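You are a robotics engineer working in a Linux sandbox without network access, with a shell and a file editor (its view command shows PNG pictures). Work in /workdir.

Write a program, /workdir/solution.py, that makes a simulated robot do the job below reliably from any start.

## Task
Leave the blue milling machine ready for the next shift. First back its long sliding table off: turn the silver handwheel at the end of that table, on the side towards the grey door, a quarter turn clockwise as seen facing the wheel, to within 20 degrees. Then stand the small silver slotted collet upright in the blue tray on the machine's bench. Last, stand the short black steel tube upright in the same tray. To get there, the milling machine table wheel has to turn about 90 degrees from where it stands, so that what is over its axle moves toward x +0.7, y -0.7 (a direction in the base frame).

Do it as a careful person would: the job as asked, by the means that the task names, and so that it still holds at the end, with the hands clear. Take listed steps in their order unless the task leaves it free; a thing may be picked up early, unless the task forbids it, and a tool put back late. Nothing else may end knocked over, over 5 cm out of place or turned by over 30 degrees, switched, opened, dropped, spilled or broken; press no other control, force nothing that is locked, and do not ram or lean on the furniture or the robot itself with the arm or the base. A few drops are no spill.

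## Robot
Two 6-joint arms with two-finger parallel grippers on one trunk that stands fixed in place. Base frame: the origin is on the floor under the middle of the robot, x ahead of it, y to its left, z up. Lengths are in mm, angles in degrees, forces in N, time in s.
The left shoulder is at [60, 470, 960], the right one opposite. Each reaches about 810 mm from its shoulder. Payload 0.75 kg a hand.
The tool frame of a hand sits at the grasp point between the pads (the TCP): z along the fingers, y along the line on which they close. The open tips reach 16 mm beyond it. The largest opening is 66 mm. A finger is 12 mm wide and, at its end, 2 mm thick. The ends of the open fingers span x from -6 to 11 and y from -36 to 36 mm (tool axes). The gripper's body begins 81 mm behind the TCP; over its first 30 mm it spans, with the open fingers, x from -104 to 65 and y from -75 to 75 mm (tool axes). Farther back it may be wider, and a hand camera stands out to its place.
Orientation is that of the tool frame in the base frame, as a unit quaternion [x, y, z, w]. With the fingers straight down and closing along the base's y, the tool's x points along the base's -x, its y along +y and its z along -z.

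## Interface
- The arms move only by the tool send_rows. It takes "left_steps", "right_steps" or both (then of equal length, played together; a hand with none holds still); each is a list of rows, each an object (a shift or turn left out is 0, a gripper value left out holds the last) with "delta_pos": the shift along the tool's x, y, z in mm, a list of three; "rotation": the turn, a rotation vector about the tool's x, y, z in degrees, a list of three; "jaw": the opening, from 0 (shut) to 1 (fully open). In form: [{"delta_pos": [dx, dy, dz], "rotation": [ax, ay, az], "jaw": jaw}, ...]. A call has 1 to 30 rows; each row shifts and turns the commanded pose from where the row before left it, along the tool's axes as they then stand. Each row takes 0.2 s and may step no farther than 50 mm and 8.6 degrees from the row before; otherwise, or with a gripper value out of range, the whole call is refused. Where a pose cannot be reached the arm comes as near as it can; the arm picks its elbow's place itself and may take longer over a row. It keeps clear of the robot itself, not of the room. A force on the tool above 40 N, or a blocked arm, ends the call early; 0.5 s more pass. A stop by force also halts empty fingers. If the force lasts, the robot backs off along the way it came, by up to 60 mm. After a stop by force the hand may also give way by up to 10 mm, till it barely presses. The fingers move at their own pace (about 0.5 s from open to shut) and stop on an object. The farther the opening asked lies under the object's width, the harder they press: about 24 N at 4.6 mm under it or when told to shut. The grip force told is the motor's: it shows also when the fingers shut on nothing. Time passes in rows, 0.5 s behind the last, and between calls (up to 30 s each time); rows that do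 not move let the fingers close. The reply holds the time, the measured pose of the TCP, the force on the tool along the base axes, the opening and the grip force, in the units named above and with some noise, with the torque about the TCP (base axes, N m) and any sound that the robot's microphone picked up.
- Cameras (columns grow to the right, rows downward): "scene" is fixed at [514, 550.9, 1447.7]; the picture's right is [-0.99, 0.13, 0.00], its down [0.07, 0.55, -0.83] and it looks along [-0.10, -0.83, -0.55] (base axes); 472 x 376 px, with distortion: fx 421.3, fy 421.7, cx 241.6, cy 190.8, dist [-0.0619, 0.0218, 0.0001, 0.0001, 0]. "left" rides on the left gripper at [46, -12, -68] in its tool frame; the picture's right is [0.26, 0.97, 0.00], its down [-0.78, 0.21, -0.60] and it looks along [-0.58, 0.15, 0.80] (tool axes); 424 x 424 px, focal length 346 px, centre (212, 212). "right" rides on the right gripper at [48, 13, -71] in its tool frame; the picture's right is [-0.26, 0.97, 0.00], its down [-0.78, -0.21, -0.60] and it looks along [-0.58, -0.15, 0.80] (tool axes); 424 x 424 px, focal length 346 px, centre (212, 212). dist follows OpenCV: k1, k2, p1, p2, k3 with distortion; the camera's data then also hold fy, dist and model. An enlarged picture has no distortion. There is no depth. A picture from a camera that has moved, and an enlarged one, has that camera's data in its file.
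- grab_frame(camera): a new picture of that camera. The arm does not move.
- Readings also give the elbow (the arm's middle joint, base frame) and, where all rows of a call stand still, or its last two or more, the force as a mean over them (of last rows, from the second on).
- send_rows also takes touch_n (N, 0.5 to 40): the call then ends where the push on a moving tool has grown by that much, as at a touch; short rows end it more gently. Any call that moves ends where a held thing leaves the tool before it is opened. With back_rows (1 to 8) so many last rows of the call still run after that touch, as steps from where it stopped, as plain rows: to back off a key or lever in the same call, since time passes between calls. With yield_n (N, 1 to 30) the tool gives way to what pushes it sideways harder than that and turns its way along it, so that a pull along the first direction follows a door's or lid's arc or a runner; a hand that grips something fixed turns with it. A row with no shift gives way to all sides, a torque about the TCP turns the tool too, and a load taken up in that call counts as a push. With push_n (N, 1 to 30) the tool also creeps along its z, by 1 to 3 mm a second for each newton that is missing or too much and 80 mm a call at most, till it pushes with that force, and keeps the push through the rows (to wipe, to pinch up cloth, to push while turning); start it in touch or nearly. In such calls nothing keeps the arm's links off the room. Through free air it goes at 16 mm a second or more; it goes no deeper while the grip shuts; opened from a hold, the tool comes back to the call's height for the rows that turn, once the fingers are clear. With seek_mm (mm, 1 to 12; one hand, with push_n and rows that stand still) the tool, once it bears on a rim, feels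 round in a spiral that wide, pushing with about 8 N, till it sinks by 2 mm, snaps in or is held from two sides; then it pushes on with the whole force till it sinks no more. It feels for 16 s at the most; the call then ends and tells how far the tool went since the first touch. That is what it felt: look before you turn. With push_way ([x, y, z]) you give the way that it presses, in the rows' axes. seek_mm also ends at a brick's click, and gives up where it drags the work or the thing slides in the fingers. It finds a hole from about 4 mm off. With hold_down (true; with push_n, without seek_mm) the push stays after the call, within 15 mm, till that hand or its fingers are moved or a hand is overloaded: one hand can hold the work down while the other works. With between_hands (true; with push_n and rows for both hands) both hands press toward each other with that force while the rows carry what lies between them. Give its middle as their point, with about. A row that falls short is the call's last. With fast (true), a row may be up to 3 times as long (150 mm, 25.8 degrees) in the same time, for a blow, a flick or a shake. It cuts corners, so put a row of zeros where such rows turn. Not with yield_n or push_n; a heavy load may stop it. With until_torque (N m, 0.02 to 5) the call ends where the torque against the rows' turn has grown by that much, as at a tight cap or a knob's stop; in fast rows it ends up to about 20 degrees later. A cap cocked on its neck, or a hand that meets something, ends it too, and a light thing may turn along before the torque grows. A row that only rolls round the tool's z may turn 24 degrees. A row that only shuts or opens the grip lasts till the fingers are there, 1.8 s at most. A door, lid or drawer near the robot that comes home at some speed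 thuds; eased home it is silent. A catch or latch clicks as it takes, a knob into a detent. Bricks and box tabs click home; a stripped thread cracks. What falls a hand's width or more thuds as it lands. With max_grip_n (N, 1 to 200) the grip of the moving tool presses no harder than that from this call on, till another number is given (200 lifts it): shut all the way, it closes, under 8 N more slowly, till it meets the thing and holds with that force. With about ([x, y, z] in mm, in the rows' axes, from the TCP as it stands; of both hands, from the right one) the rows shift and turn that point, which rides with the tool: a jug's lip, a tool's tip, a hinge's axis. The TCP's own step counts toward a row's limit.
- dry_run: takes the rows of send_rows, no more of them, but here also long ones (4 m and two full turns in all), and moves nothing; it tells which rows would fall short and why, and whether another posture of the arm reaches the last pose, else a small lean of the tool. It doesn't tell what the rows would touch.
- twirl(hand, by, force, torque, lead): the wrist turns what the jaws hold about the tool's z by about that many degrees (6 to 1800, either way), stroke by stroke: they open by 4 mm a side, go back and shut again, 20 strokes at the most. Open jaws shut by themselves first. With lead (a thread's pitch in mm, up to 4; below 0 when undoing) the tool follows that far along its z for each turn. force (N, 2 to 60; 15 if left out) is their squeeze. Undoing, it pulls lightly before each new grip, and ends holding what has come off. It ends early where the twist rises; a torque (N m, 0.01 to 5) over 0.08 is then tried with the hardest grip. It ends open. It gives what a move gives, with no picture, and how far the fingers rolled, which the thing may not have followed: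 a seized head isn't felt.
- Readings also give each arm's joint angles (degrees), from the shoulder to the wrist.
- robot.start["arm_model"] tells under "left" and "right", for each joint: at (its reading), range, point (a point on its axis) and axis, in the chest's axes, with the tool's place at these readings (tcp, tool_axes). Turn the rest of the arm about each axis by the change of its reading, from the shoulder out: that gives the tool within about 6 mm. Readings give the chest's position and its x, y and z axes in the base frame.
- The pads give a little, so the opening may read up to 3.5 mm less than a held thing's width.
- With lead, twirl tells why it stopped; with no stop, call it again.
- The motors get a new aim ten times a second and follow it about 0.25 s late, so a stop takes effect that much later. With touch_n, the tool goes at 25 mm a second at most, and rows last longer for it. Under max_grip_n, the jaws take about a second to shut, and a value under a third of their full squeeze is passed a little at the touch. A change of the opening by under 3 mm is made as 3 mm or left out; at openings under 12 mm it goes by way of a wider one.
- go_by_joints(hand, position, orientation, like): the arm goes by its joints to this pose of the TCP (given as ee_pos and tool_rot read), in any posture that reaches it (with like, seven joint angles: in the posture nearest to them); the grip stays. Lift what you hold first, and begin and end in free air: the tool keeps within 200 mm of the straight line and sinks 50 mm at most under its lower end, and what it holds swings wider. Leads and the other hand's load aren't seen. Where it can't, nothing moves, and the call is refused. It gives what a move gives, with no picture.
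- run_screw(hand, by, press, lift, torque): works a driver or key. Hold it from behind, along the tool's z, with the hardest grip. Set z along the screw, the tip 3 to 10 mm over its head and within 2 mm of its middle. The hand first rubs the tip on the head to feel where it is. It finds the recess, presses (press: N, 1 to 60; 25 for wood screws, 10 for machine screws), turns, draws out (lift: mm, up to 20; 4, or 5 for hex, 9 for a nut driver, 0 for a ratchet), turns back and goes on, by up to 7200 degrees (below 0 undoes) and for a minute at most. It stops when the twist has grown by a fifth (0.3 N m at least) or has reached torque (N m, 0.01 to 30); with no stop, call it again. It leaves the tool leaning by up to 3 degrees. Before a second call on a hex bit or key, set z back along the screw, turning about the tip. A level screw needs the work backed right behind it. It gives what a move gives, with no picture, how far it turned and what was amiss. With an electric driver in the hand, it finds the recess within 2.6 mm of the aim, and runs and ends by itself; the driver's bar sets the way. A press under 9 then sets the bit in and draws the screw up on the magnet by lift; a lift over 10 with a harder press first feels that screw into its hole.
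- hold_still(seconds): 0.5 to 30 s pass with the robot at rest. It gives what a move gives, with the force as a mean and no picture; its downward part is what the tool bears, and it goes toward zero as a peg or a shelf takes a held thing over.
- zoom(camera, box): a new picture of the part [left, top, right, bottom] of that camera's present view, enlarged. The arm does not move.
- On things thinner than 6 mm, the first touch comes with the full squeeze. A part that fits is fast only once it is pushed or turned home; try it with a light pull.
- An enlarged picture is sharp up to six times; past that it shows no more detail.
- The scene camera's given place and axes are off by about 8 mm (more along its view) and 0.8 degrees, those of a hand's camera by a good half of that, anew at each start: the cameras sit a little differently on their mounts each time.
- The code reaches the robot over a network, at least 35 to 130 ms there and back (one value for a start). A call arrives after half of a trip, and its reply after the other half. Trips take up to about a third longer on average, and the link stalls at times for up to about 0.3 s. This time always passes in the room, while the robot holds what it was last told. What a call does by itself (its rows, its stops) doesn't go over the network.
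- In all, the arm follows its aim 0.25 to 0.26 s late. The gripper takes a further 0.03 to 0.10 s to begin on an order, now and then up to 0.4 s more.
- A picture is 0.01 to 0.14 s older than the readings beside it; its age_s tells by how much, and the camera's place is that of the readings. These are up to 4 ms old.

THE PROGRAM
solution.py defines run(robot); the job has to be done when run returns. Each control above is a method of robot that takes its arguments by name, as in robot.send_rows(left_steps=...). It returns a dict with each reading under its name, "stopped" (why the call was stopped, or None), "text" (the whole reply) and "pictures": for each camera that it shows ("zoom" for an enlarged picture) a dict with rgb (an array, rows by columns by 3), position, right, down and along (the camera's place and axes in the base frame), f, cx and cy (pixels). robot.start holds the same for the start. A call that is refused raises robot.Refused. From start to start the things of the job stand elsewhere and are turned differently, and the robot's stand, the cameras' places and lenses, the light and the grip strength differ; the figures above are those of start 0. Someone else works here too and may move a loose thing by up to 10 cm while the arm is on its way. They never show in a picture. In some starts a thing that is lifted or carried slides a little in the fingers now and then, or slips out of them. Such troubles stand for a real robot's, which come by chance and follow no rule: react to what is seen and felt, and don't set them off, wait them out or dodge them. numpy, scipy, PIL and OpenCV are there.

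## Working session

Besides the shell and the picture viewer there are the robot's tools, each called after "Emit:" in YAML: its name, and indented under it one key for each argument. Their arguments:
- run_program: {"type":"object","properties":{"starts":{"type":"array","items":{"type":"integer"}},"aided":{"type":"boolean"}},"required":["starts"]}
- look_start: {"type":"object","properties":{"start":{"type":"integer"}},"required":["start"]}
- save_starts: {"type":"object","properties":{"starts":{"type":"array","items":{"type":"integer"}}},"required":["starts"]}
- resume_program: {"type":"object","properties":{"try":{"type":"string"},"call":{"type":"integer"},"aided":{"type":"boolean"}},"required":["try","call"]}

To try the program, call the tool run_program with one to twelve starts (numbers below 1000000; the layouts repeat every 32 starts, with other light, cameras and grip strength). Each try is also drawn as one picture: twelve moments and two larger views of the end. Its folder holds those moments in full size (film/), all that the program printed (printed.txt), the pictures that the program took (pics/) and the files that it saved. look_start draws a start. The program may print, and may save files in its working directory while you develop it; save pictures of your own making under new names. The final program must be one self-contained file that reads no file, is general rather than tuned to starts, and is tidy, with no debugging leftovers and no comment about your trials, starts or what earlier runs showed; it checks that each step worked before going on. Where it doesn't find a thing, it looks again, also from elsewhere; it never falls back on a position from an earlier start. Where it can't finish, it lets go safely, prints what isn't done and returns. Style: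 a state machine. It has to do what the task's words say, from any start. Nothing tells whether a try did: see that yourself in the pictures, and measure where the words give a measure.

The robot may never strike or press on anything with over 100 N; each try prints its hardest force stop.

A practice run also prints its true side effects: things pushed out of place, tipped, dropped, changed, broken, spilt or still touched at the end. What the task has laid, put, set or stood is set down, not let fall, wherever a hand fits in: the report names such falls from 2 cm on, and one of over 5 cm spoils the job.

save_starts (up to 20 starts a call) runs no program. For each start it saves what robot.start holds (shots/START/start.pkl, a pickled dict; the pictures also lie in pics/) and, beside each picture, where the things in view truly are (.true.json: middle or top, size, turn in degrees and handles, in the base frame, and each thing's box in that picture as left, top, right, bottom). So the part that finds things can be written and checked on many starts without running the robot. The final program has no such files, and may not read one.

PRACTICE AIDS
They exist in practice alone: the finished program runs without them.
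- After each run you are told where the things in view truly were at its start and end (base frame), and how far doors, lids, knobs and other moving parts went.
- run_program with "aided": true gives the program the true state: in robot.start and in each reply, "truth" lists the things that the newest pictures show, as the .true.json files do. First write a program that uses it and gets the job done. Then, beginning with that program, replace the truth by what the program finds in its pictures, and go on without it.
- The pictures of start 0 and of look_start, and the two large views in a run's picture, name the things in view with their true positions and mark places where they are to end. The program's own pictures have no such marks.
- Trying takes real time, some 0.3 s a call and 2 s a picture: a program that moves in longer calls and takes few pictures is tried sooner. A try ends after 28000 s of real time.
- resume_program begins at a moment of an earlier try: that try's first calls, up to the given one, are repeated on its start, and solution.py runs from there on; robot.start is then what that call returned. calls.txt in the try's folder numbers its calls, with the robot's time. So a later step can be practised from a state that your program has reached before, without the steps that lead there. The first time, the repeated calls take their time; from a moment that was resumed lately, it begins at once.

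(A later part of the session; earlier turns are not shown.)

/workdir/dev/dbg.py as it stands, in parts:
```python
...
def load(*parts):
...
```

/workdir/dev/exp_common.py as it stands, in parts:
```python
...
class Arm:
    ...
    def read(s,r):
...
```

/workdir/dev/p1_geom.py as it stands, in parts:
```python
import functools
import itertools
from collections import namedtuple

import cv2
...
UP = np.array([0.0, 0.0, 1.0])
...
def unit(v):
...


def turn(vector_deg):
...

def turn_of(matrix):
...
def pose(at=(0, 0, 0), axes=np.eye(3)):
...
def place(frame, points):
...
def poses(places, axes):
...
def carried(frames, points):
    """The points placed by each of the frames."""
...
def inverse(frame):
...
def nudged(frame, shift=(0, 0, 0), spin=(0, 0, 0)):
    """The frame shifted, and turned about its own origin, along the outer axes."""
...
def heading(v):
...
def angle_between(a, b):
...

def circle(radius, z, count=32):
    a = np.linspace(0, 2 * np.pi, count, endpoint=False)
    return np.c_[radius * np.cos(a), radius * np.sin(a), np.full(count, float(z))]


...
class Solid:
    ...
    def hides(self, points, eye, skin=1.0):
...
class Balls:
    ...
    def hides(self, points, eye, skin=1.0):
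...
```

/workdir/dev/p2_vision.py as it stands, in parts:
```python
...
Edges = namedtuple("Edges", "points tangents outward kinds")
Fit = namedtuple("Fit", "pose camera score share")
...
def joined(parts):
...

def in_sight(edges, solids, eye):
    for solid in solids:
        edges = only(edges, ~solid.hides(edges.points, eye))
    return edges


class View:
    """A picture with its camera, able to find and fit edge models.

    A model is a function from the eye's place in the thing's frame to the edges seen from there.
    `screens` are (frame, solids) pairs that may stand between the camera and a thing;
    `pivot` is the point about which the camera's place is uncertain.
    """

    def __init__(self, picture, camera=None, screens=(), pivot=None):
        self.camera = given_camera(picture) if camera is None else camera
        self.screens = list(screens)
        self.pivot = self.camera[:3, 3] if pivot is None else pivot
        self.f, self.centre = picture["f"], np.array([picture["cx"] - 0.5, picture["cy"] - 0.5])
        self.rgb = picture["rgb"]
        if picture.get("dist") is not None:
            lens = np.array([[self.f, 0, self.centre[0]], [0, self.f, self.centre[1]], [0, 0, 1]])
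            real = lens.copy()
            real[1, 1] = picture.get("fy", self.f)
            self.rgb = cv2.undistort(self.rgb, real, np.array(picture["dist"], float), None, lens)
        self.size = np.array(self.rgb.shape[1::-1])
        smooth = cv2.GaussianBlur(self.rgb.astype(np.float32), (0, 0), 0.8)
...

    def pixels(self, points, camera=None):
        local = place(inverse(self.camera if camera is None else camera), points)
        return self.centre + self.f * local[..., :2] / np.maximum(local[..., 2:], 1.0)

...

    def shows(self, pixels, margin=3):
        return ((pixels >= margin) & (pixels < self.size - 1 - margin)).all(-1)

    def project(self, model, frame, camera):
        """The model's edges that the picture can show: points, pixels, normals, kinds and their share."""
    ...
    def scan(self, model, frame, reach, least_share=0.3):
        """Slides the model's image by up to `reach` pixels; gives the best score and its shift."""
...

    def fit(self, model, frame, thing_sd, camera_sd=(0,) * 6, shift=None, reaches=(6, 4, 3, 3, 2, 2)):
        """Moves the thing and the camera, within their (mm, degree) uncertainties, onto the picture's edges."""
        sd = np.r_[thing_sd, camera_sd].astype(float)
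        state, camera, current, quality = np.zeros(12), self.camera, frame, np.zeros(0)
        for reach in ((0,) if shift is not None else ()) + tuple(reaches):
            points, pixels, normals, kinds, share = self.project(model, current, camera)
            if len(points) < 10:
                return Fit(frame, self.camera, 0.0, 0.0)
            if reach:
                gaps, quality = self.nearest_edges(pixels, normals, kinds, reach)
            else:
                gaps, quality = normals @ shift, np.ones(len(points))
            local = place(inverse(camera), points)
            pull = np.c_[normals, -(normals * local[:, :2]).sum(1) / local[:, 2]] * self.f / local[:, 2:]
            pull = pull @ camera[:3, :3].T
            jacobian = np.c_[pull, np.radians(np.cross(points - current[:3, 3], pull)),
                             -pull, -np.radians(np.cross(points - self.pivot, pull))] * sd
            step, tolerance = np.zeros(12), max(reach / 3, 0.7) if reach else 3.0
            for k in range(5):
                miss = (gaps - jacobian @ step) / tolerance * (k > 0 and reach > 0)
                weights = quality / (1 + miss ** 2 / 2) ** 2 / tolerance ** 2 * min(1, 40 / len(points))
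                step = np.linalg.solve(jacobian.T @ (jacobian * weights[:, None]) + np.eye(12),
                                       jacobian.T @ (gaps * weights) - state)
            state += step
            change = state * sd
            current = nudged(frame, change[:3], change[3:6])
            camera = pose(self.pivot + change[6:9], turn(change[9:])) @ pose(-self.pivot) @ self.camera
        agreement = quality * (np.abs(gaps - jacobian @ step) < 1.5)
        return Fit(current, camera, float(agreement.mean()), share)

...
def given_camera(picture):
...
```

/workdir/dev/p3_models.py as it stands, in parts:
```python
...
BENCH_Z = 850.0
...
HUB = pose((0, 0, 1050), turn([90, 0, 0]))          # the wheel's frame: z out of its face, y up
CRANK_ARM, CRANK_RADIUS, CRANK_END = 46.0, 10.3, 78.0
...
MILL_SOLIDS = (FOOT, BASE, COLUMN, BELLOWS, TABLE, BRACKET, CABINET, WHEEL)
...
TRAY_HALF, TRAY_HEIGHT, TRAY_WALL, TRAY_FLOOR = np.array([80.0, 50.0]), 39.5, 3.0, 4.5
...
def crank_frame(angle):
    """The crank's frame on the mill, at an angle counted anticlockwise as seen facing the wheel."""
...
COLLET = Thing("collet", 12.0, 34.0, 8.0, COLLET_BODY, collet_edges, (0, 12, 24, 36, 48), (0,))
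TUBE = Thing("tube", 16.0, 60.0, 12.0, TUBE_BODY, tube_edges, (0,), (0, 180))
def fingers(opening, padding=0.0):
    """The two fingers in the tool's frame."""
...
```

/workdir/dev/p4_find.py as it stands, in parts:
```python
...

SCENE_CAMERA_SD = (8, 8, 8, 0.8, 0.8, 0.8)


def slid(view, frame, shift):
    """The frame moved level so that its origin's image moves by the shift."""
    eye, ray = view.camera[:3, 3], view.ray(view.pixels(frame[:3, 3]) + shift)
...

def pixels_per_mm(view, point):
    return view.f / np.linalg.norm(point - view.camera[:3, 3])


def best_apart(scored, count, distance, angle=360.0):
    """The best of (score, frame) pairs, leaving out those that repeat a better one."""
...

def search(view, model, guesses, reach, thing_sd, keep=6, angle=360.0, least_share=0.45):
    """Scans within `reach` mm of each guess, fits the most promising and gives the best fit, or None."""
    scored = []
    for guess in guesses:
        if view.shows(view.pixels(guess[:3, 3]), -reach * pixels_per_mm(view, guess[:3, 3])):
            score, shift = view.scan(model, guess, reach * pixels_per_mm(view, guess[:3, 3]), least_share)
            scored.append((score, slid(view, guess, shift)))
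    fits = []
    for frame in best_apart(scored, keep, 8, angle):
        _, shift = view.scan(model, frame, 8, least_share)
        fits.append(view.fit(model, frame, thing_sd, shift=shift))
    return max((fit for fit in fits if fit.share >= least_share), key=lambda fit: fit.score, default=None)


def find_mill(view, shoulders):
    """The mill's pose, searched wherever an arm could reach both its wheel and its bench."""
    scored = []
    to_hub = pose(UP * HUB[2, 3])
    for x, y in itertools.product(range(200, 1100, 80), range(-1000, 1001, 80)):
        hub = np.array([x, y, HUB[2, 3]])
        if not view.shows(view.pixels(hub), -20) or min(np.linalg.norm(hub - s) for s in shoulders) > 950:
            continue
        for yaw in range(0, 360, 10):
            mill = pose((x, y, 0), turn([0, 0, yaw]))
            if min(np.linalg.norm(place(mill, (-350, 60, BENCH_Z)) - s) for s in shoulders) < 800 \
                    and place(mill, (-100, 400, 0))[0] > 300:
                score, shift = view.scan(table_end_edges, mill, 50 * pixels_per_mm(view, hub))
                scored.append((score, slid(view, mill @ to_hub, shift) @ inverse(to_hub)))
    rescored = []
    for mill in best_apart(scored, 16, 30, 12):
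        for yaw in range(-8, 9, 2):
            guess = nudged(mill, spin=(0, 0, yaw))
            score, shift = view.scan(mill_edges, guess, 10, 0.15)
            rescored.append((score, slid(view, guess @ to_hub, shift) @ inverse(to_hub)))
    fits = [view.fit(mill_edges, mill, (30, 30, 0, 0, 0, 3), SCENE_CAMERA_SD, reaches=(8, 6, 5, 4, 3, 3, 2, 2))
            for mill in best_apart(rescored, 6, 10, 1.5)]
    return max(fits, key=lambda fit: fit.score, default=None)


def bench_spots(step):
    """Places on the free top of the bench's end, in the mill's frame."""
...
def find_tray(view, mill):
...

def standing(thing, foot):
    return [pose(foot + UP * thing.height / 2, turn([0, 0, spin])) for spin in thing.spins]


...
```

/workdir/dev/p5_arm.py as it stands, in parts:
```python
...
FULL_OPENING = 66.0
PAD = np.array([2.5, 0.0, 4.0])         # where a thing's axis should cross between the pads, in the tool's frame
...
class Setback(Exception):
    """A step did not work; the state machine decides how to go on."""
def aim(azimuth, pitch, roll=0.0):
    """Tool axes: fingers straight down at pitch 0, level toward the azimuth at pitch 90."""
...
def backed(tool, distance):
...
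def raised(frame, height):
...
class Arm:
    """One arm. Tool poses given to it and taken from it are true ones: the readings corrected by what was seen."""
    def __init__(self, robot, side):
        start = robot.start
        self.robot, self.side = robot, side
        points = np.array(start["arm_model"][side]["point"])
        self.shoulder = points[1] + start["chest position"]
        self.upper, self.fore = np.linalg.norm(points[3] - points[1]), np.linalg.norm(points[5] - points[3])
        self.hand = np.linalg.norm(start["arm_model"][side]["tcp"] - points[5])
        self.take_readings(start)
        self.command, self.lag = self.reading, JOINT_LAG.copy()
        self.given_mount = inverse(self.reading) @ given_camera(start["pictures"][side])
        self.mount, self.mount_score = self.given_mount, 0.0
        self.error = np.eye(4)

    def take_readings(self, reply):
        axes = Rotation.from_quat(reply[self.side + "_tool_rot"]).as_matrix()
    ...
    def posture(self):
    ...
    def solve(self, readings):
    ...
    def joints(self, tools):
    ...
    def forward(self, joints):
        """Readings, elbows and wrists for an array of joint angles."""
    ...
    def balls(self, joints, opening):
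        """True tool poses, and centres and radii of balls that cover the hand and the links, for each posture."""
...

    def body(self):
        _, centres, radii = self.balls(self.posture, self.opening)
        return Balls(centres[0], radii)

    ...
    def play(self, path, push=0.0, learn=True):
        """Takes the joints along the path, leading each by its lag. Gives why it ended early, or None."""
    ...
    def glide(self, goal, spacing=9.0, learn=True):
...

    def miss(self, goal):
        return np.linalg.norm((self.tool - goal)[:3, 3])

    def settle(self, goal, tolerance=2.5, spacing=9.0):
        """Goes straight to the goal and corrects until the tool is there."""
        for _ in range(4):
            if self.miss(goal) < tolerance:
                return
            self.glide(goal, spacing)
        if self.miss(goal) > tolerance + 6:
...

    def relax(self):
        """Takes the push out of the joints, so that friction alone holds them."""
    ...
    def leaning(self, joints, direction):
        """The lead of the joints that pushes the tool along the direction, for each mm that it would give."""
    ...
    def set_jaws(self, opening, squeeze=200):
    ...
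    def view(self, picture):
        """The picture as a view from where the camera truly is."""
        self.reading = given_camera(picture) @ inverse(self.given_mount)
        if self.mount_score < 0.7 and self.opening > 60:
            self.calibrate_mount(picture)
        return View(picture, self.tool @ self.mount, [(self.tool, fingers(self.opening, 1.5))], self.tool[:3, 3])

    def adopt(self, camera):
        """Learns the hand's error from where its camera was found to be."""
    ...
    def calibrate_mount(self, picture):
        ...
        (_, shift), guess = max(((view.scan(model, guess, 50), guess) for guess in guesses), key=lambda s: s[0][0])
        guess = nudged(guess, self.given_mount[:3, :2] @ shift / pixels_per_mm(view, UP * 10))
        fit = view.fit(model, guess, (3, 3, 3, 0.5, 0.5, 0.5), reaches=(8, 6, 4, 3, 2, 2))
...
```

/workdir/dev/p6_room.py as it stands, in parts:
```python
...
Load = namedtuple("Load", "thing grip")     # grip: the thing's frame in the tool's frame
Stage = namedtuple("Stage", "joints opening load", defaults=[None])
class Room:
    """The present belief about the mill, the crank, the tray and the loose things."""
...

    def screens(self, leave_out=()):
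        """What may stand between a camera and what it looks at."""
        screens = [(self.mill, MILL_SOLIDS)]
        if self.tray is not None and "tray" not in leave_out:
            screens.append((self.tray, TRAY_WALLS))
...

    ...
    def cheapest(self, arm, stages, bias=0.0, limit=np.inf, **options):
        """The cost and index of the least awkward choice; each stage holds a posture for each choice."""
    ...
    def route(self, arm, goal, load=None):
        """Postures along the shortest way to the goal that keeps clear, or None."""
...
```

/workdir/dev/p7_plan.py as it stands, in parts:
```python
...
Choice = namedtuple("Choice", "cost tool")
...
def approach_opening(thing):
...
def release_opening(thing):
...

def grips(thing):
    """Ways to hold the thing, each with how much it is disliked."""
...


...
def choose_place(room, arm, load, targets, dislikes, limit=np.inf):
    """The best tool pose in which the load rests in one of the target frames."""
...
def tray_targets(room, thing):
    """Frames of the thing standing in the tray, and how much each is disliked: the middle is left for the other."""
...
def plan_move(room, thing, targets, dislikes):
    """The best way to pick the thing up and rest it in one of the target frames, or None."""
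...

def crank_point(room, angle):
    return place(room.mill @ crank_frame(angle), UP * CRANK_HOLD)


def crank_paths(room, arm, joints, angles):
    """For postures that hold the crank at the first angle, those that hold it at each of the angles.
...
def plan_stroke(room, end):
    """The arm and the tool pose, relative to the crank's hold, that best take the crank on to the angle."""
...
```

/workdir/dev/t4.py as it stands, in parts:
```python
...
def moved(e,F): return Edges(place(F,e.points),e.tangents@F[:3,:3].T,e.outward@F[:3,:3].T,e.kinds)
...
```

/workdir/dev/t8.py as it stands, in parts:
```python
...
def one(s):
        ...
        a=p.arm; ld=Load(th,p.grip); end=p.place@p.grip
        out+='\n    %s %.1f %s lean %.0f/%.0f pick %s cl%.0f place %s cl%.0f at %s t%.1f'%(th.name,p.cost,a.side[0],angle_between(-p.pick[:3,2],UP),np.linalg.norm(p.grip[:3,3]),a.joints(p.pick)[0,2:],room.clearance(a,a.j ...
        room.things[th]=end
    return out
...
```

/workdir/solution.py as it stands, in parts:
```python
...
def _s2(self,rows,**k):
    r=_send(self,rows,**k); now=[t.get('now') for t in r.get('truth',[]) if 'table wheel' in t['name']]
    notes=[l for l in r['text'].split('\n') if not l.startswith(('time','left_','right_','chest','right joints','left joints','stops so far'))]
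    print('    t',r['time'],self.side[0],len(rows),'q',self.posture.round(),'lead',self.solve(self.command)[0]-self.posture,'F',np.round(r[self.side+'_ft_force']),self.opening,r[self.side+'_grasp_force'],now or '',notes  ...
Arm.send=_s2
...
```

```bash
cd /workdir/dev && python - <<'EOF'
s=open('p1_geom.py').read()
s=s.replace('''import functools
import itertools
from collections import namedtuple
''','''import enum
import functools
import itertools
from collections import Counter, namedtuple
''')
s=s.replace('''def circle(radius''','''def gap(a, b):
    """The distance between the origins of two frames."""
    return np.linalg.norm(a[:3, 3] - b[:3, 3])


def circle(radius''')
open('p1_geom.py','w').write(s)

s=open('p2_vision.py').read()
s=s.replace('''def in_sight(edges''','''def together(*parts):
    """One model made of (model, frame) pairs."""
    def model(eye):
        found = [(part(place(inverse(frame), eye)), frame) for part, frame in parts]
        return joined([Edges(place(frame, edges.points), edges.tangents @ frame[:3, :3].T,
                             edges.outward @ frame[:3, :3].T, edges.kinds) for edges, frame in found])
    return model


def in_sight(edges''')
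s=s.replace('''    def shows(self''','''    def scale(self, point):
        """Pixels to the mm at the point."""
        return self.f / max((point - self.camera[:3, 3]) @ self.camera[:3, 2], 20.0)

    def shifted(self, frame, shift):
        """The frame moved across the view so that its image moves by the shift."""
        return nudged(frame, self.camera[:3, :2] @ shift / self.scale(frame[:3, 3]))

    def shows(self''')
s=s.replace('''camera_sd=(0,) * 6, shift=None, reaches=(6, 4, 3, 3, 2, 2)):
        """Moves the thing and the camera, within their (mm, degree) uncertainties, onto the picture's edges."""''',
'''camera_sd=(0,) * 6, toward=None, reaches=(6, 4, 3, 3, 2, 2)):
        """Moves the thing and the camera, within their (mm, degree) uncertainties, onto the picture's edges.

        It first makes the thing look as it would in the frame `toward`.
        """''')
s=s.replace("for reach in ((0,) if shift is not None else ()) + tuple(reaches):","for reach in (() if toward is None else (0, 0)) + tuple(reaches):")
s=s.replace("                gaps, quality = normals @ shift, np.ones(len(points))","""                wanted = self.pixels(place(toward @ inverse(current), points))
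                gaps, quality = ((wanted - pixels) * normals).sum(1), np.ones(len(points))""")
s=s.replace("max(reach / 3, 0.7) if reach else 3.0","max(reach / 3, 0.7) if reach else 1.5")
open('p2_vision.py','w').write(s)

s=open('p4_find.py').read()
s=s.replace('''def pixels_per_mm(view, point):
    return view.f / np.linalg.norm(point - view.camera[:3, 3])


''','')
s=s.replace('pixels_per_mm(view, ','view.scale(')
s=s.replace("fits.append(view.fit(model, frame, thing_sd, shift=shift))","fits.append(view.fit(model, frame, thing_sd, toward=view.shifted(frame, shift)))")
s=s.replace("return max((fit for fit in fits if fit.share >= least_share), key=lambda fit: fit.score, default=None)","return best_fit(fits, least_share)")
s=s.replace('''def search(view''','''def best_fit(fits, least_share=0.0):
    return max((fit for fit in fits if fit.share >= least_share), key=lambda fit: fit.score, default=NO_FIT)


def track(view, model, frames, reach, thing_sd, camera_sd=(0,) * 6, least_share=0.3):
    """The best fit of a thing that is within `reach` mm of where the frames, which differ in spin, have it."""
    origin = frames[0][:3, 3]
    ray = origin - view.camera[:3, 3]
    count = int(reach / np.linalg.norm(ray) / 0.035 + 0.5)
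    scored = []
    for frame, k in itertools.product(frames, range(-count, count + 1)):
        guess = nudged(frame, ray * 0.035 * k)
        score, shift = view.scan(model, guess, reach * view.scale(origin), least_share)
        scored.append((score, view.shifted(guess, shift)))
    return best_fit([view.fit(model, pose(origin, found[:3, :3]), thing_sd, camera_sd, found, (9, 6, 4, 3, 3, 2, 2))
                     for found in best_apart(scored, 4, 3, 10)], least_share)


def search(view''')
s=s.replace("fits the most promising and gives the best fit, or None.","fits the most promising and gives the best fit.")
s=s.replace("    return max(fits, key=lambda fit: fit.score, default=None)\n","    return best_fit(fits)\n")
s=s.replace('''SCENE_CAMERA_SD = (8, 8, 8, 0.8, 0.8, 0.8)
''','''SCENE_CAMERA_SD = (8, 8, 8, 0.8, 0.8, 0.8)
HAND_CAMERA_SD = (4, 4, 4, 2, 2, 2)
NO_FIT = Fit(None, None, 0.0, 0.0)
AT_HUB = pose(HUB[:3, 3])
''')
s=s.replace("    to_hub = pose(UP * HUB[2, 3])\n","").replace("to_hub","AT_HUB")
a=s.index('def standing(')
s=s[:a]+'''def find_crank(view, mill, angles):
    """The score and the angle of the crank."""
    scores = np.array([view.scan(crank_edges, mill @ crank_frame(angle), 1)[0] for angle in angles])
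    peak = np.abs(angles - angles[np.argmax(scores)]) < 6
    return scores.max(), np.average(angles[peak], weights=np.maximum(scores[peak] - 0.7 * scores.max(), 1e-9))


def spun(thing, frame):
    return [frame @ pose(axes=turn([0, 0, spin])) for spin in thing.spins]


def find_standing(view, thing, feet, reach):
    guesses = [frame for foot in feet for frame in spun(thing, pose(foot + UP * thing.height / 2))]
    return search(view, thing.edges, guesses, reach, (10, 10, 2, 1, 1, 10), angle=10)
'''
open('p4_find.py','w').write(s)

s=open('p5_arm.py').read()
s=s.replace('''    def body(self):
        _, centres, radii = self.balls(self.posture, self.opening)''','''    def body(self, joints=None):
        _, centres, radii = self.balls(self.posture if joints is None else joints, self.opening)''')
s=s.replace("guess = nudged(guess, self.given_mount[:3, :2] @ shift / pixels_per_mm(view, UP * 10))","guess = nudged(guess, self.given_mount[:3, :2] @ shift / view.scale(UP * 10))")
s=s.replace("if self.mount_score < 0.7 and self.opening > 60:","if self.mount_score < 0.85 and self.opening > 60:")
s=s.replace('''    def miss(self, goal):
        return np.linalg.norm((self.tool - goal)[:3, 3])

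''','')
s=s.replace("self.miss(goal)","gap(self.tool, goal)")
s=s.replace('''        self.error = np.eye(4)
''','''        self.error = np.eye(4)
        self.first_azimuth = self.azimuth(self.reading[:3, 3])
''',1)
open('p5_arm.py','w').write(s)

s=open('p7_plan.py').read()
s=s.replace('''def grips(thing):''','''def aligned(tool, grip, frame):
    """The pose nearest to the tool's in which the gripped thing's middle and axis are those of the frame."""
    axis = (tool @ grip)[:3, 2]
    wanted = frame[:3, 2] * np.sign(axis @ frame[:3, 2])
    axes = turn(unit(np.cross(axis, wanted)) * angle_between(axis, wanted)) @ tool[:3, :3]
    return pose(frame[:3, 3] - axes @ grip[:3, 3], axes)


def grips(thing):''')
s=s.replace('''def crank_point(room''','''def choose_vantage(room, arm, point, distance, side, load=None, leave_out=()):
    """A tool pose from which the hand's camera sees the point below the fingers, as nearly as may be from the side."""
    axes = np.array([aim(arm.azimuth(point) + sidelong, pitch)
                     for sidelong in range(-60, 61, 10) for pitch in range(-30, 81, 10)] * 3)
    farther = np.repeat([1.0, 1.3, 1.7], len(axes) // 3)
    rays = axes @ unit(arm.mount[:3, :3] @ [0, 0.25, 1])
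    eyes = point - rays * distance * farther[:, None]
    tools = poses(eyes - axes @ arm.mount[:3, 3], axes)
    bias = 8 * (1 + rays @ unit(side)) + 4 * (farther - 1)
    for where, solids in room.screens(leave_out):
        for solid in solids:
            bias += 8 * solid.hides(place(inverse(where), eyes), place(inverse(where), point))
    cost, k = room.cheapest(arm, [Stage(arm.joints(tools), FULL_OPENING, load)], bias, travelling=True)
    return Choice(cost, tools[k])


def crank_point(room''')
open('p7_plan.py','w').write(s)
EOF
cat > p8_job.py <<'EOF'


# ---------------------------------------------------------------- the job, as a state machine

WHEEL_TURN = -90.0                      # clockwise as seen facing the wheel
WHEEL_TOLERANCE, STROKE = 6.0, 48.0
CRANK_SQUEEZE = 12.0
REST = np.array([220.0, 0.0, 140.0])    # where a resting hand is, from its shoulder
AHEAD = np.array(list(itertools.product(range(400, 851, 90), range(-500, 201, 100), (850, 1050))), float)
SEEN = {"mill": 0.33, "wheel": 0.3, "crank": 0.4, "tray": 0.42, COLLET: 0.45, TUBE: 0.45}     # least scores
MOST_SETBACKS = 7                       # for one step of the job

State = enum.Enum("State", "PARK FIND_MILL READ_WHEEL GRIP_CRANK TURN_CRANK SURVEY PLAN APPROACH GRASP CARRY "
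                           "SET_DOWN RELEASE CHECK FINAL_CHECK RECOVER GIVE_UP DONE")


class Job:
    """Each state is the method of its name and returns the next state; a Setback leads to RECOVER."""

    def __init__(self, robot):
        self.robot = robot
        self.arms = [Arm(robot, "right"), Arm(robot, "left")]
        self.arm = self.arms[0]
        self.room = Room(self.arms)
        self.overview, self.scene_error = View(robot.start["pictures"]["scene"]), np.eye(4)
        self.steps = ["wheel", COLLET, TUBE]
        self.crank_goal = self.stroke_end = self.move = self.load = self.target = None
        self.setbacks = Counter()

    def run(self):
        state = State.PARK
        while state is not State.DONE:
            try:
                state = getattr(self, state.name.lower())()
            except (Setback, self.robot.Refused) as trouble:
                print("%s: %s" % (state.name, trouble))
                self.setbacks[self.step] += 1
                state = State.RECOVER if self.setbacks[self.step] <= MOST_SETBACKS else State.GIVE_UP

    @property
    def step(self):
        return self.steps[0] if self.steps else None

    # ---- moving

    def use(self, arm):
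        if arm is not self.arm:
            self.rest(self.arm)
            self.arm = arm

    def travel(self, arm, goal):
        for _ in range(4):
            if gap(arm.tool, goal) < 8 and np.linalg.norm(turn_of(goal[:3, :3].T @ arm.tool[:3, :3])) < 3:
                return
            if self.room.mill is None:
                path = arm.swing(arm.posture, arm.joints(goal)[0])
            else:
                path = self.room.route(arm, goal, self.load if arm is self.arm else None)
            if path is None:
                raise Setback("there is no clear way for the %s arm" % arm.side)
            stopped = arm.play(path)
            self.check_hold()
            if not stopped:
                return
            if arm.posture[2] > 45:
                break
        raise Setback("the %s arm was stopped on its way" % arm.side)

    def settle(self, goal, tolerance=2.5):
        self.arm.settle(goal, tolerance)
        self.check_hold()

    def rest(self, arm, swing=0.0):
        """Draws the arm in to its shoulder, out of the scene camera's way."""
        work = AHEAD if self.room.mill is None else place(self.room.mill, [*bench_spots(60), HUB[:3, 3]])
        tools = [pose(arm.shoulder + turn(UP * azimuth) @ REST, aim(azimuth, 0))
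                 for azimuth in (arm.first_azimuth + swing, arm.first_azimuth / 2 + swing, swing)]
        hidden = [arm.body(arm.joints(tool)).hides(work, self.overview.camera[:3, 3]).mean() for tool in tools]
        self.travel(arm, tools[np.argmin(np.round(hidden, 1))])

    def holds(self, thing):
        return -8 < self.arm.opening - 2 * thing.radius < 4

    def check_hold(self):
        if self.load and not self.holds(self.load.thing):
            raise Setback("the %s has left the fingers" % self.load.thing.name)

    # ---- looking

    def scene_view(self, point=None, reach=100.0):
        """The scene camera's view, enlarged round the point if one is given."""
        if point is None:
            picture = self.robot.grab_frame(camera="scene")["pictures"]["scene"]
        else:
            size, seen_at = self.overview.size, place(inverse(self.scene_error), point)
            half = size / size[1] * min(reach * self.overview.scale(seen_at), size[1] / 4)
            middle = np.clip(self.overview.pixels(seen_at), half, size - half)
            box = [int(round(edge)) for edge in (*(middle - half), *(middle + half))]
            picture = self.robot.zoom(camera="scene", box=box)["pictures"]["zoom"]
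        return View(picture, self.scene_error @ given_camera(picture), [(np.eye(4), [arm.body() for arm in self.arms])])

    def hand_view(self):
        return self.arm.view(self.arm.picture())

    def go_to_see(self, point, distance, side, leave_out=()):
        vantage = choose_vantage(self.room, self.arm, point, distance, side, self.load, leave_out)
        if not np.isfinite(vantage.cost):
            raise Setback("the %s hand cannot get a view of that place" % self.arm.side)
        self.travel(self.arm, vantage.tool)

    def sight(self, view, what, model, frames, reach, thing_sd):
        """Finds a known thing again in the hand's view, and learns from it where the hand is."""
        fit = track(view.behind(self.room.screens([what])), model, frames, reach, thing_sd, HAND_CAMERA_SD)
        if fit.score < SEEN[what]:
            raise Setback("the %s is not where it was" % getattr(what, "name", what))
        self.arm.adopt(fit.camera)
        view.move_to(fit.camera, self.arm.tool)
        return fit.pose

    def sight_wheel(self, reach, with_crank):
        room, view = self.room, self.hand_view()
        parts = [(mill_edges, inverse(AT_HUB))]
        if with_crank:
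            parts.append((crank_edges, inverse(AT_HUB) @ crank_frame(room.crank)))
        hub = self.sight(view, "wheel", together(*parts), [room.mill @ AT_HUB], reach, (10, 10, 0, 0, 0, 0.3))
        correction = hub @ inverse(room.mill @ AT_HUB)
        room.shift(correction)
        self.scene_error = correction @ self.scene_error
        return view

    def sight_thing(self, view, thing, reach):
        frames = spun(thing, self.room.things[thing])
        self.room.things[thing] = self.sight(view, thing, thing.edges, frames, reach, (reach / 5, reach / 5, 0, 0, 0, 10))

    def sight_tray(self, view, reach):
        self.room.tray = self.sight(view, "tray", tray_edges, [self.room.tray], reach, (reach / 6, reach / 6, 0, 0, 0, 1))

    def sight_load(self, view):
        """Measures how the thing sits in the fingers."""
        thing, tool = self.load.thing, self.arm.tool
        fit = track(view.behind([]), thing.edges, spun(thing, tool @ self.load.grip), 10, (4, 4, 4, 6, 6, 6))
        if fit.score < SEEN[thing]:
            raise Setback("the %s does not sit in the fingers as it did" % thing.name)
        self.load = Load(thing, inverse(tool) @ fit.pose)
        self.room.things[thing] = fit.pose

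    def bench_views(self, missing):
        """Views of the bench for as long as they are asked for: from the scene camera, then from the hand."""
        room = self.room
        yield self.scene_view()
        last_seen = [frame[:3, 3] for thing, frame in room.things.items() if thing in missing]
        tiles = list(place(room.mill, bench_spots(140)))
        for point in last_seen + tiles:
            yield self.scene_view(point)
        for point in last_seen + tiles:
            if np.isfinite(choose_vantage(room, self.arm, point, 270, UP, self.load, missing).cost):
                self.go_to_see(point, 270, UP, missing)
                yield self.hand_view()

    # ---- states: getting ready

    def park(self):
        for arm in self.arms:
            arm.view(self.robot.start["pictures"][arm.side])
            for swing in (0, -15, 15):
                self.rest(arm, swing)
                arm.view(arm.picture())
                if arm.mount_score >= 0.7:
                    break
        return State.FIND_MILL

    def find_mill(self):
        view = self.scene_view()
        fit = find_mill(view, [arm.shoulder for arm in self.arms])
        if fit.score < SEEN["mill"]:
            raise Setback("the milling machine is not to be seen")
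        self.room.mill, self.scene_error = fit.pose, fit.camera @ inverse(view.camera) @ self.scene_error
        return State.READ_WHEEL

    # ---- states: the wheel

    def read_wheel(self):
        room = self.room
        hub, front = place(room.mill, HUB[:3, 3] - [0, 30, 0]), unit(room.mill[:3, :3] @ [-0.4, -1, 0.4])
        self.use(min(self.arms, key=lambda arm: choose_vantage(room, arm, hub, 230, front).cost))
        self.go_to_see(hub, 230, front)
        view = self.sight_wheel(45, with_crank=False)
        angles = np.arange(-180.0, 180) if room.crank is None else room.crank + np.arange(-70.0, 71)
        score, angle = find_crank(view.behind(room.screens()), room.mill, angles)
        if score < SEEN["crank"]:
            raise Setback("the wheel's crank is not to be seen")
        room.crank = angle
        if self.crank_goal is None:
            self.crank_goal = angle + WHEEL_TURN
        left = self.crank_goal - angle
        if abs(left) < WHEEL_TOLERANCE + self.setbacks["wheel"]:
            self.steps.remove("wheel")
            return State.SURVEY
        self.stroke_end = angle + left / np.ceil(abs(left) / STROKE / 1.1)
        return State.GRIP_CRANK

    def grip_crank(self):
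        arm, hold = plan_stroke(self.room, self.stroke_end)
        self.use(arm)

        def goal(back):
            return backed(pose(crank_point(self.room, self.room.crank)) @ hold, back)

        self.travel(arm, goal(60))
        self.sight_wheel(20, with_crank=True)
        self.settle(goal(25))
        self.sight_wheel(10, with_crank=True)
        self.settle(goal(0))
        arm.set_jaws(0, CRANK_SQUEEZE)
        if not CRANK_RADIUS < arm.opening < 2.5 * CRANK_RADIUS:
            raise Setback("the fingers missed the crank")
        return State.TURN_CRANK

    def turn_crank(self):
        """Takes the crank round in short moves, leaning on it the more the farther it has trailed."""
        room, arm = self.room, self.arm
        angles = np.linspace(room.crank, self.stroke_end, int(abs(self.stroke_end - room.crank) / 1.5) + 2)
        path = crank_paths(room, arm, arm.posture[None], angles)[:, 0] - [0, 0, 0.1, 0, 0, 0]
        if path[:, 2].min() < 1:
            raise Setback("the hand cannot follow the crank from this grip")
        pads = carried(arm.forward(path)[0] @ arm.error, [PAD])[:, 0]
        done, push = 0, 5.0
        for _ in range(12):
            ahead = min(done + 8, len(path) - 1)
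            way = unit(crank_point(room, angles[ahead]) - crank_point(room, angles[done]))
            arm.play(path[ahead:done:-3][::-1], push * arm.leaning(path[ahead], way), learn=False)
            done = np.argmin(np.linalg.norm(pads - place(arm.tool, PAD), axis=1))
            push = np.clip(push + 0.7 * np.linalg.norm(pads[ahead] - pads[done]), 0, 40)
            if done >= len(path) - 3 or arm.opening < CRANK_RADIUS:
                break
        room.crank = angles[done]
        self.let_go(FULL_OPENING)
        if done < len(path) / 2:
            raise Setback("the wheel did not follow the hand")
        return State.READ_WHEEL

    def let_go(self, opening):
        self.arm.relax()
        self.load = None
        self.arm.set_jaws(opening)
        self.settle(backed(self.arm.tool, 65), 8)
        self.arm.set_jaws(FULL_OPENING)

    # ---- states: the loose things

    def survey(self):
        """Finds the tray and the things that are still to be moved."""
        room = self.room
        missing = ["tray"] + [thing for thing in self.steps if not (self.load and thing is self.load.thing)]
        if not self.load:
            self.rest(self.arm)
        for view in self.bench_views(missing):
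            for what in list(missing):
                view = view.behind(room.screens(missing))
                if what == "tray":
                    fit = find_tray(view, room.mill)
                elif view.scale(view.camera[:3, 3] + view.camera[:3, 2] * gap(view.camera, room.mill @ AT_HUB)) * what.height > 18:
                    fit = find_standing(view, what, place(room.mill, bench_spots(60)), 40)
                else:
                    continue
                if fit.score >= SEEN[what] + 0.05:
                    room.put(what, fit.pose)
                    missing.remove(what)
            if not missing:
                break
        if "tray" in missing or self.step in missing:
            raise Setback("the %s is not to be found" % getattr(missing[0], "name", "tray"))
        return State.CARRY if self.load else State.PLAN

    def plan(self):
        self.move = plan_move(self.room, self.step, *tray_targets(self.room, self.step))
        if self.move is None:
            raise Setback("no arm can take the %s to the tray" % self.step.name)
        self.use(self.move.arm)
        return State.APPROACH

    def pick_pose(self):
        return aligned(self.move.pick, self.move.grip, self.room.things[self.step])

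    def approach(self):
        thing, pick = self.step, self.move.pick
        middle = self.room.things[thing][:3, 3]
        self.go_to_see(middle, 200, unit(place(pick, self.arm.mount[:3, 3]) - middle) + UP, [thing])
        self.sight_thing(self.hand_view(), thing, 30)
        return State.GRASP if gap(self.pick_pose(), pick) < 12 else State.PLAN

    def grasp(self):
        thing, arm = self.step, self.arm
        self.travel(arm, backed(self.pick_pose(), 70))
        arm.set_jaws(approach_opening(thing))
        self.sight_thing(self.hand_view(), thing, 18)
        for back in (32, 0):
            self.settle(backed(self.pick_pose(), back), 2)
            self.sight_thing(self.hand_view(), thing, 10)
        self.settle(self.pick_pose(), 2)
        grip = inverse(arm.tool) @ self.room.things[thing]
        arm.set_jaws(0)
        if not self.holds(thing):
            raise Setback("the fingers missed the %s" % thing.name)
        self.load = Load(thing, nudged(grip, (0, -grip[1, 3], 0)))
        self.settle(raised(arm.tool, 45), 8)
        self.sight_load(self.hand_view())
        return State.CARRY

    def carry(self):
        thing = self.load.thing
        choice = choose_place(self.room, self.arm, self.load, *tray_targets(self.room, thing))
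        if not np.isfinite(choice.cost):
            raise Setback("the %s cannot be stood in the tray from this grip" % thing.name)
        self.move = self.move._replace(place=choice.tool)
        self.target = inverse(self.room.tray) @ choice.tool @ self.load.grip
        self.travel(self.arm, raised(choice.tool, 55))
        return State.SET_DOWN

    def place_pose(self):
        return aligned(self.move.place, self.load.grip, self.room.tray @ self.target)

    def set_down(self):
        arm = self.arm
        for height, reach in ((28, 25), (8, 10), (0, 6)):
            view = self.hand_view()
            self.sight_load(view)
            self.sight_tray(view, reach)
            if gap(self.place_pose(), self.move.place) > 12:
                return State.CARRY
            if height:
                self.settle(raised(self.place_pose(), height), 2)
        for depth in (1, 5, 9, 13, 17):
            goal = raised(self.place_pose(), -depth)
            arm.glide(goal, 4, learn=False)
            self.check_hold()
            if arm.tool[2, 3] - goal[2, 3] > 5 and depth > 1:
                return State.RELEASE
        raise Setback("the %s does not come to stand" % self.step.name)

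    def release(self):
        thing, view = self.step, self.hand_view()
        self.sight_load(view)
        self.sight_tray(view, 6)
        frame, target = self.arm.tool @ self.load.grip, self.room.tray @ self.target
        if frame[2, 3] - target[2, 3] > 6 or abs(frame[:3, 2] @ target[:3, 2]) < np.cos(np.radians(12)):
            raise Setback("the %s does not rest on its foot" % thing.name)
        self.room.things[thing] = pose((*frame[:2, 3], target[2, 3]), target[:3, :3])
        self.let_go(release_opening(thing))
        return State.CHECK

    def check(self):
        view = self.hand_view()
        self.sight_tray(view, 15)
        self.sight_thing(view, self.step, 12)
        if self.room.stands_in_tray(self.step):
            self.steps.pop(0)
        return State.SURVEY if self.steps else State.FINAL_CHECK

    def final_check(self):
        room = self.room
        self.go_to_see(room.tray[:3, 3] + UP * 20, 230, UP, room.things)
        view = self.hand_view()
        self.sight_tray(view, 25)
        for thing in (COLLET, TUBE):
            self.sight_thing(view, thing, 12)
        self.rest(self.arm)
        print("Done: the wheel is turned by %.0f degrees, and the collet and the tube stand in the tray."
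              % (self.crank_goal - WHEEL_TURN - room.crank))
        return State.DONE

    # ---- states: trouble

    def recover(self):
        arm = self.arm
        if self.room.mill is None:
            return State.FIND_MILL
        if self.load and self.holds(self.load.thing):
            self.settle(raised(arm.tool, max(BENCH_Z + 95 - arm.tool[2, 3], 0)), 8)
            return State.SURVEY
        if arm.opening < FULL_OPENING - 3:
            self.let_go(min(max(arm.opening + 14, 40), FULL_OPENING))
        return State.READ_WHEEL if self.step == "wheel" else State.SURVEY if self.steps else State.FINAL_CHECK

    def give_up(self):
        print("Not done:", [getattr(step, "name", step) for step in self.steps])
        return State.DONE


def run(robot):
    Job(robot).run()
EOF
python - <<'EOF'
s=open('/workdir/dev/p2_vision.py').read()
s=s.replace('''    `screens` are (frame, solids) pairs that may stand between the camera and a thing;
    `pivot` is the point about which the camera's place is uncertain.
    """

    def __init__(self, picture, camera=None, screens=(), pivot=None):
        self.camera = given_camera(picture) if camera is None else camera
        self.screens = list(screens)
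        self.pivot = self.camera[:3, 3] if pivot is None else pivot
''','''    Screens are (frame, solids) pairs that may stand between the camera and a thing; `robot` holds the robot's own.
    A hand's camera is uncertain about the `tool` that carries it.
    """

    def __init__(self, picture, camera=None, robot=(), tool=None):
        self.camera = given_camera(picture) if camera is None else camera
        self.robot, self.screens = list(robot), list(robot)
        self.pivot = (self.camera if tool is None else tool)[:3, 3]
''')
s=s.replace('''    def pixels(self''','''    def behind(self, screens):
        self.screens = self.robot + list(screens)
        return self

    def move_to(self, camera):
        """Takes the camera, and the hand that it sees, to where it was found to be."""
        change = camera @ inverse(self.camera)
        self.camera, self.pivot = camera, place(change, self.pivot)
        self.robot = [(change @ frame, solids) for frame, solids in self.robot]

    def pixels(self''')
open('/workdir/dev/p2_vision.py','w').write(s)
s=open('/workdir/dev/p8_job.py').read()
s=s.replace("view.move_to(fit.camera, self.arm.tool)","view.move_to(fit.camera)")
open('/workdir/dev/p8_job.py','w').write(s)
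s=open('/workdir/dev/p5_arm.py').read()
s=s.replace("fingers(self.opening, 1.5))], self.tool[:3, 3])","fingers(self.opening, 1.5))], self.tool)")
open('/workdir/dev/p5_arm.py','w').write(s)
s=open('/workdir/dev/p6_room.py').read()
s=s.replace('''        screens = [(self.mill, MILL_SOLIDS)]
''','''        screens = [] if "wheel" in leave_out else [(self.mill, MILL_SOLIDS)]
''')
s=s.replace('''    def screens(self''','''    def shift(self, change):
        self.mill = change @ self.mill
        self.tray = None if self.tray is None else change @ self.tray
        self.things = {thing: change @ frame for thing, frame in self.things.items()}

    def in_tray(self, point):
        return (np.abs(place(inverse(self.tray), point)[:2]) < TRAY_HALF - TRAY_WALL).all()

    def stands_in_tray(self, thing):
        frame = self.things[thing]
        return self.in_tray(frame[:3, 3]) and frame[2, 2] > 0.95

    def put(self, what, frame):
        """Notes where the tray or a thing was found, at rest on what lies under it."""
        level = turn(UP * heading(frame[:3, 0]))
        if what == "tray":
            self.tray = pose((*frame[:2, 3], BENCH_Z), level)
        else:
            floor = BENCH_Z + TRAY_FLOOR * (self.tray is not None and self.in_tray(frame[:3, 3]))
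            self.things[what] = pose((*frame[:2, 3], floor + what.height / 2), level)

    def screens(self''')
open('/workdir/dev/p6_room.py','w').write(s)
EOF
cat > log.py <<'EOF'


import time, pickle
np.set_printoptions(suppress=True,precision=1,linewidth=220)
_LOG=open('log.txt','w'); _N=[0]; _TRUTH={}; _T0=time.process_time()
def _p(*a): print(*a,file=_LOG,flush=True)
_send=Arm.send
def _s2(self,rows,**k):
    r=_send(self,rows,**k); now=[t.get('now') for t in r.get('truth',[]) if 'table wheel' in t['name']]
    for t in r.get('truth',[]): _TRUTH[t['name']]=t
    notes=[l[:110] for l in r['text'].split('\n') if not l.startswith(('time','left_','right_','chest','right joints','left joints','stops so far'))]
    _p('      t',r['time'],self.side[0],len(rows),'at',self.tool[:3,3],'q',self.posture.round(),'lead',self.solve(self.command)[0]-self.posture,'F',np.round(r[self.side+'_ft_force']),self.opening,r[self.side+'_grasp_force'],now or '',notes or '')
    if r['stopped']: print('  stop:',r['time'],r['stopped'][:70],self.posture.round())
    return r
Arm.send=_s2
def _draw(view,model,fit,name,prior=None):
    im=cv2.resize(((view.rgb/255.)**.75*255).astype(np.uint8),None,fx=1.5,fy=1.5,interpolation=cv2.INTER_CUBIC)
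    col=[(255,60,60),(255,255,0),(0,255,255),(0,255,0)]
    if fit.pose is not None:
        _,px,n,k,_=view.project(model,fit.pose,fit.camera)
        for p,kk in zip(px,k): cv2.circle(im,tuple(np.round(((p+.5)*1.5-.5)*8).astype(int).tolist()),7,col[kk],-1,cv2.LINE_AA,3)
    _N[0]+=1; cv2.putText(im,'%d %s %.2f/%.2f'%(_N[0],name,fit.score,fit.share),(3,15),0,.55,(255,255,0),1,cv2.LINE_AA)
    cv2.imwrite('f%03d.jpg'%_N[0],im[...,::-1],[1,85])
_track,_search=track,search
def track(view,model,frames,reach,*a,**k):
    f=_track(view,model,frames,reach,*a,**k); _draw(view,model,f,model.__name__)
    _CASES.append(('track',_N[0],view.pic,view.camera,view.pivot,model.__name__,frames[0],reach,f))
    if f.pose is None: _p('    #%d track'%_N[0],model.__name__,'none'); return f
    d=f.camera@inverse(view.camera)
    _p('    #%d track'%_N[0],model.__name__,'%.2f/%.2f'%(f.score,f.share),'at',f.pose[:3,3],'moved',(f.pose-frames[0])[:3,3],turn_of(f.pose[:3,:3]@frames[0][:3,:3].T),'hand',place(d,view.pivot)-view.pivot,turn_of(d[:3,:3])); return f
def search(view,model,*a,**k):
    f=_search(view,model,*a,**k); _draw(view,model,f,model.__name__)
    _CASES.append(('search',_N[0],view.pic,view.camera,view.pivot,model.__name__,None,None,f))
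    _p('    #%d search'%_N[0],model.__name__,'%.2f/%.2f'%(f.score,f.share),'' if f.pose is None else (f.pose[:3,3],f.pose[:3,2].round(2))); return f
_CASES=[]
_vi=View.__init__
def _vi2(self,picture,*a,**k): _vi(self,picture,*a,**k); self.pic=picture
View.__init__=_vi2
_fc=find_crank
def find_crank(view,mill,angles):
    s,a=_fc(view,mill,angles); _draw(view,crank_edges,Fit(mill@crank_frame(a),view.camera,s,1),'crank'); _p('    #%d crank %.2f %.1f'%(_N[0],s,a)); return s,a
def _wrap(name):
    f=getattr(Job,name)
    def g(self):
        a=self.arm; _p(name.upper(),'cpu %.0f'%(time.process_time()-_T0),'err',a.error[:3,3],turn_of(a.error[:3,:3]),'mount %.2f'%a.mount_score)
        try: r=f(self)
        except Setback as e: _p('  SETBACK',e); raise
        if name=='find_mill': _p('  mill',self.room.mill[:3,3],heading(self.room.mill[:3,0]))
        if name=='plan': _p('  plan %.1f'%self.move.cost,self.arm.side,'lean %.0f'%angle_between(-self.move.pick[:3,2],UP),self.arm.joints(self.move.pick),self.arm.joints(self.move.place))
        return r
    setattr(Job,name,g)
for _s in State:
    if _s is not State.DONE: _wrap(_s.name.lower())
def run(robot):
    j=Job(robot)
    try: j.run()
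    finally:
        r=j.room
        print('end: setbacks',sum(j.setbacks.values()),'cpu %.0f'%(time.process_time()-_T0),{t.name:f[:3,3].round() for t,f in r.things.items()})
        pickle.dump([c[:-1]+(tuple(c[-1]),) for c in _CASES if KEEP],open('cases.pkl','wb'))
KEEP=True
EOF
cat > build.sh <<'EOF'
#!/bin/sh
cd /workdir/dev; cat p1_geom.py p2_vision.py p3_models.py p4_find.py p5_arm.py p6_room.py p7_plan.py p8_job.py "$@" > ../solution.py; python -m pyflakes ../solution.py 2>/dev/null || python -m py_compile ../solution.py
EOF
chmod +x build.sh; ./build.sh log.py; wc -l ../solution.py; python t5.py | head -8
```

```text
1599 ../solution.py
0 mill 0.51 0.67 [-4. 19.] 0.7 t4.3 | tray 0.67 [ 1. -3.] 0.3 t1.4 | collet 0.49 [ 1. -1.] | tube 0.72 [ 1. -0.]
1 mill 0.27 0.64 [-275. 1065.] 142.7 t4.6 | tray 0.34 [-171.  113.] -60.7 t0.8 | collet 0.35 [-24. -62.] | tube 0.31 [265. -74.]
2 mill 0.55 0.80 [2. 4.] 0.2 t4.0 | tray 0.70 [2. 1.] -0.6 t1.3 | collet 0.43 [ 0. -1.] | tube 0.75 [ 0. -1.]
3 mill 0.53 0.69 [2. 2.] 0.7 t3.6 | tray 0.74 [ 2. -1.] -0.4 t1.2 | collet 0.45 [ 0. -1.] | tube 0.65 [-1. -1.]
4 mill 0.49 0.74 [-7.  4.] -0.4 t3.7 | tray 0.57 [0. 1.] 0.0 t1.3 | collet 0.51 [-0. -1.] | tube 0.69 [-1.  0.]
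5 mill 0.47 0.85 [-10.  11.] -0.1 t5.6 | tray 0.69 [-1. -0.] 0.7 t1.3 | collet 0.40 [-3. -1.] | tube 0.81 [-5.  1.]
6 mill 0.54 0.88 [ 8. -2.] -0.2 t5.3 | tray 0.74 [-1. -1.] 0.3 t1.4 | collet 0.47 [ 1. -2.] | tube 0.70 [ 1. -0.]
7 mill 0.50 0.73 [3. 5.] -0.2 t3.9 | tray 0.79 [-0. -1.] 0.4 t1.3 | collet 0.41 [-0. -1.] | tube 0.80 [-0. -1.]Traceback (most recent call last):
  File "/workdir/dev/t5.py", line 17, in <module>
    for o in p.imap(one,range(40)): print(o,flush=True)
                                    ~~~~~^^^^^^^^^^^^^^
BrokenPipeError: [Errno 32] Broken pipe
Exception ignored on flushing sys.stdout:
BrokenPipeError: [Errno 32] Broken pipe
```

Emit:
run_program:
  starts: [6,9]
  aided: true

```text
start 6: the program ran to its end; ended at 99 s after 59 calls; force stops 0; side effects: none; picture: runs/012_start6/film.png
truly, at the start (base frame, mm): milling machine table wheel middle [676.0, -395.0, 1046.0], turned to -0.0 degrees (shut -7200.0, open 7200.0); collet middle [443.0, 34.0, 867.0], turned 135.0 degrees; out tray top [513.0, -240.0, 855.0], turned 130.0 degrees; steel spacer middle [448.0, -21.0, 880.0], turned 140.0 degrees
truly, at the end (base frame, mm): milling machine table wheel middle [676.0, -395.0, 1046.0], turned to -0.0 degrees (shut -7200.0, open 7200.0); collet middle [443.0, 34.0, 867.0], turned 135.0 degrees; out tray top [513.0, -240.0, 855.0], turned 130.0 degrees; steel spacer middle [448.0, -21.0, 880.0], turned 140.0 degrees; dispatch tray middle [514.0, -240.0, 871.0], turned 130.0 degrees; milling machine cross wheel middle [1035.0, -358.0, 1004.0], turned to -0.0 degrees (shut -2400.0, open 4800.0); milling machine table middle [955.0, -129.0, 1056.0], slid to -0.0 (shut -60.0, open 60.0)
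truly, parts that move: milling machine table wheel turns from -7200 (shut) to 7200 (open) degrees: -0 at the start, -0 to -0 on the way, -0 at the end; milling machine cross wheel turns from -2400 (shut) to 4800 (open) degrees: -0 at the start, -0 to -0 on the way, -0 at the end; milling machine table slides from -60 (shut) to 60 (open) mm: -0 at the start, -0 to -0 on the way, -0 at the end
GRIP_CRANK: the wheel is not where it was
GRIP_CRANK: the wheel is not where it was
GRIP_CRANK: the wheel is not where it was
GRIP_CRANK: the wheel is not where it was
GRIP_CRANK: the wheel is not where it was
GRIP_CRANK: the wheel is not where it was
GRIP_CRANK: the wheel is not where it was
GRIP_CRANK: the wheel is not where it was
Not done: ['wheel', 'collet', 'tube']
end: setbacks 8 cpu 30 {}

start 9: the program ran to its end; ended at 151 s after 74 calls; force stops 5, the hardest at 40 N; side effects: none; picture: runs/012_start9/film.png
truly, at the start (base frame, mm): milling machine table wheel middle [807.0, -152.0, 1046.0], turned to -0.0 degrees (shut -7200.0, open 7200.0); collet middle [379.0, -128.0, 867.0], turned 77.0 degrees; out tray top [611.0, -129.0, 855.0], turned 18.0 degrees; steel spacer middle [373.0, -17.0, 880.0], turned 88.0 degrees; dispatch tray middle [611.0, -129.0, 871.0], turned 18.0 degrees
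truly, at the end (base frame, mm): milling machine table wheel middle [806.0, -152.0, 1050.0], turned to 61.5 degrees (shut -7200.0, open 7200.0); collet middle [379.0, -128.0, 867.0], turned 77.0 degrees; out tray top [611.0, -129.0, 855.0], turned 18.0 degrees; steel spacer middle [373.0, -17.0, 880.0], turned 88.0 degrees; dispatch tray middle [611.0, -129.0, 871.0], turned 18.0 degrees; milling machine table middle [817.0, 234.0, 1056.0], slid to 0.5 (shut -60.0, open 60.0)
truly, parts that move: milling machine table wheel turns from -7200 (shut) to 7200 (open) degrees: -0 at the start, -0 to 61.6 on the way, 61.5 at the end; milling machine table slides from -60 (shut) to 60 (open) mm: -0 at the start, -0 to 0.5 on the way, 0.5 at the end; milling machine vice jaw slides from -1 (shut) to 46 (open) mm: 0 at the start, 0 to 0 on the way, 0 at the end; milling machine saddle slides from -20 (shut) to 40 (open) mm: -0 at the start, -0 to -0 on the way, -0 at the end
  stop: 38.5 stopped in row 4 (right hand): the force on the tool passed its limit  [ 26.  22.  14. -28.  36. -59.]
  stop: 39.5 stopped in row 3 (right hand): the force on the tool passed its limit  [ 26.  23.  15. -30.  35. -58.]
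  stop: 40.8 stopped in row 4 (right hand): the force on the tool passed its limit  [ 26.  23.  15. -30.  36. -58.]
  stop: 42.0 stopped in row 4 (right hand): the force on the tool passed its limit  [ 26.  23.  15. -30.  36. -58.]
  stop: 44.2 stopped in row 2 (right hand): the force on the tool passed its limit  [ 26.  23.  12. -29.  38. -59.]
GRIP_CRANK: the wheel is not where it was
GRIP_CRANK: the wheel is not where it was
GRIP_CRANK: the wheel is not where it was
GRIP_CRANK: the wheel is not where it was
GRIP_CRANK: the wheel is not where it was
GRIP_CRANK: the wheel is not where it was
GRIP_CRANK: the wheel is not where it was
GRIP_CRANK: the wheel is not where it was
Not done: ['wheel', 'collet', 'tube']
end: setbacks 8 cpu 27 {}
```

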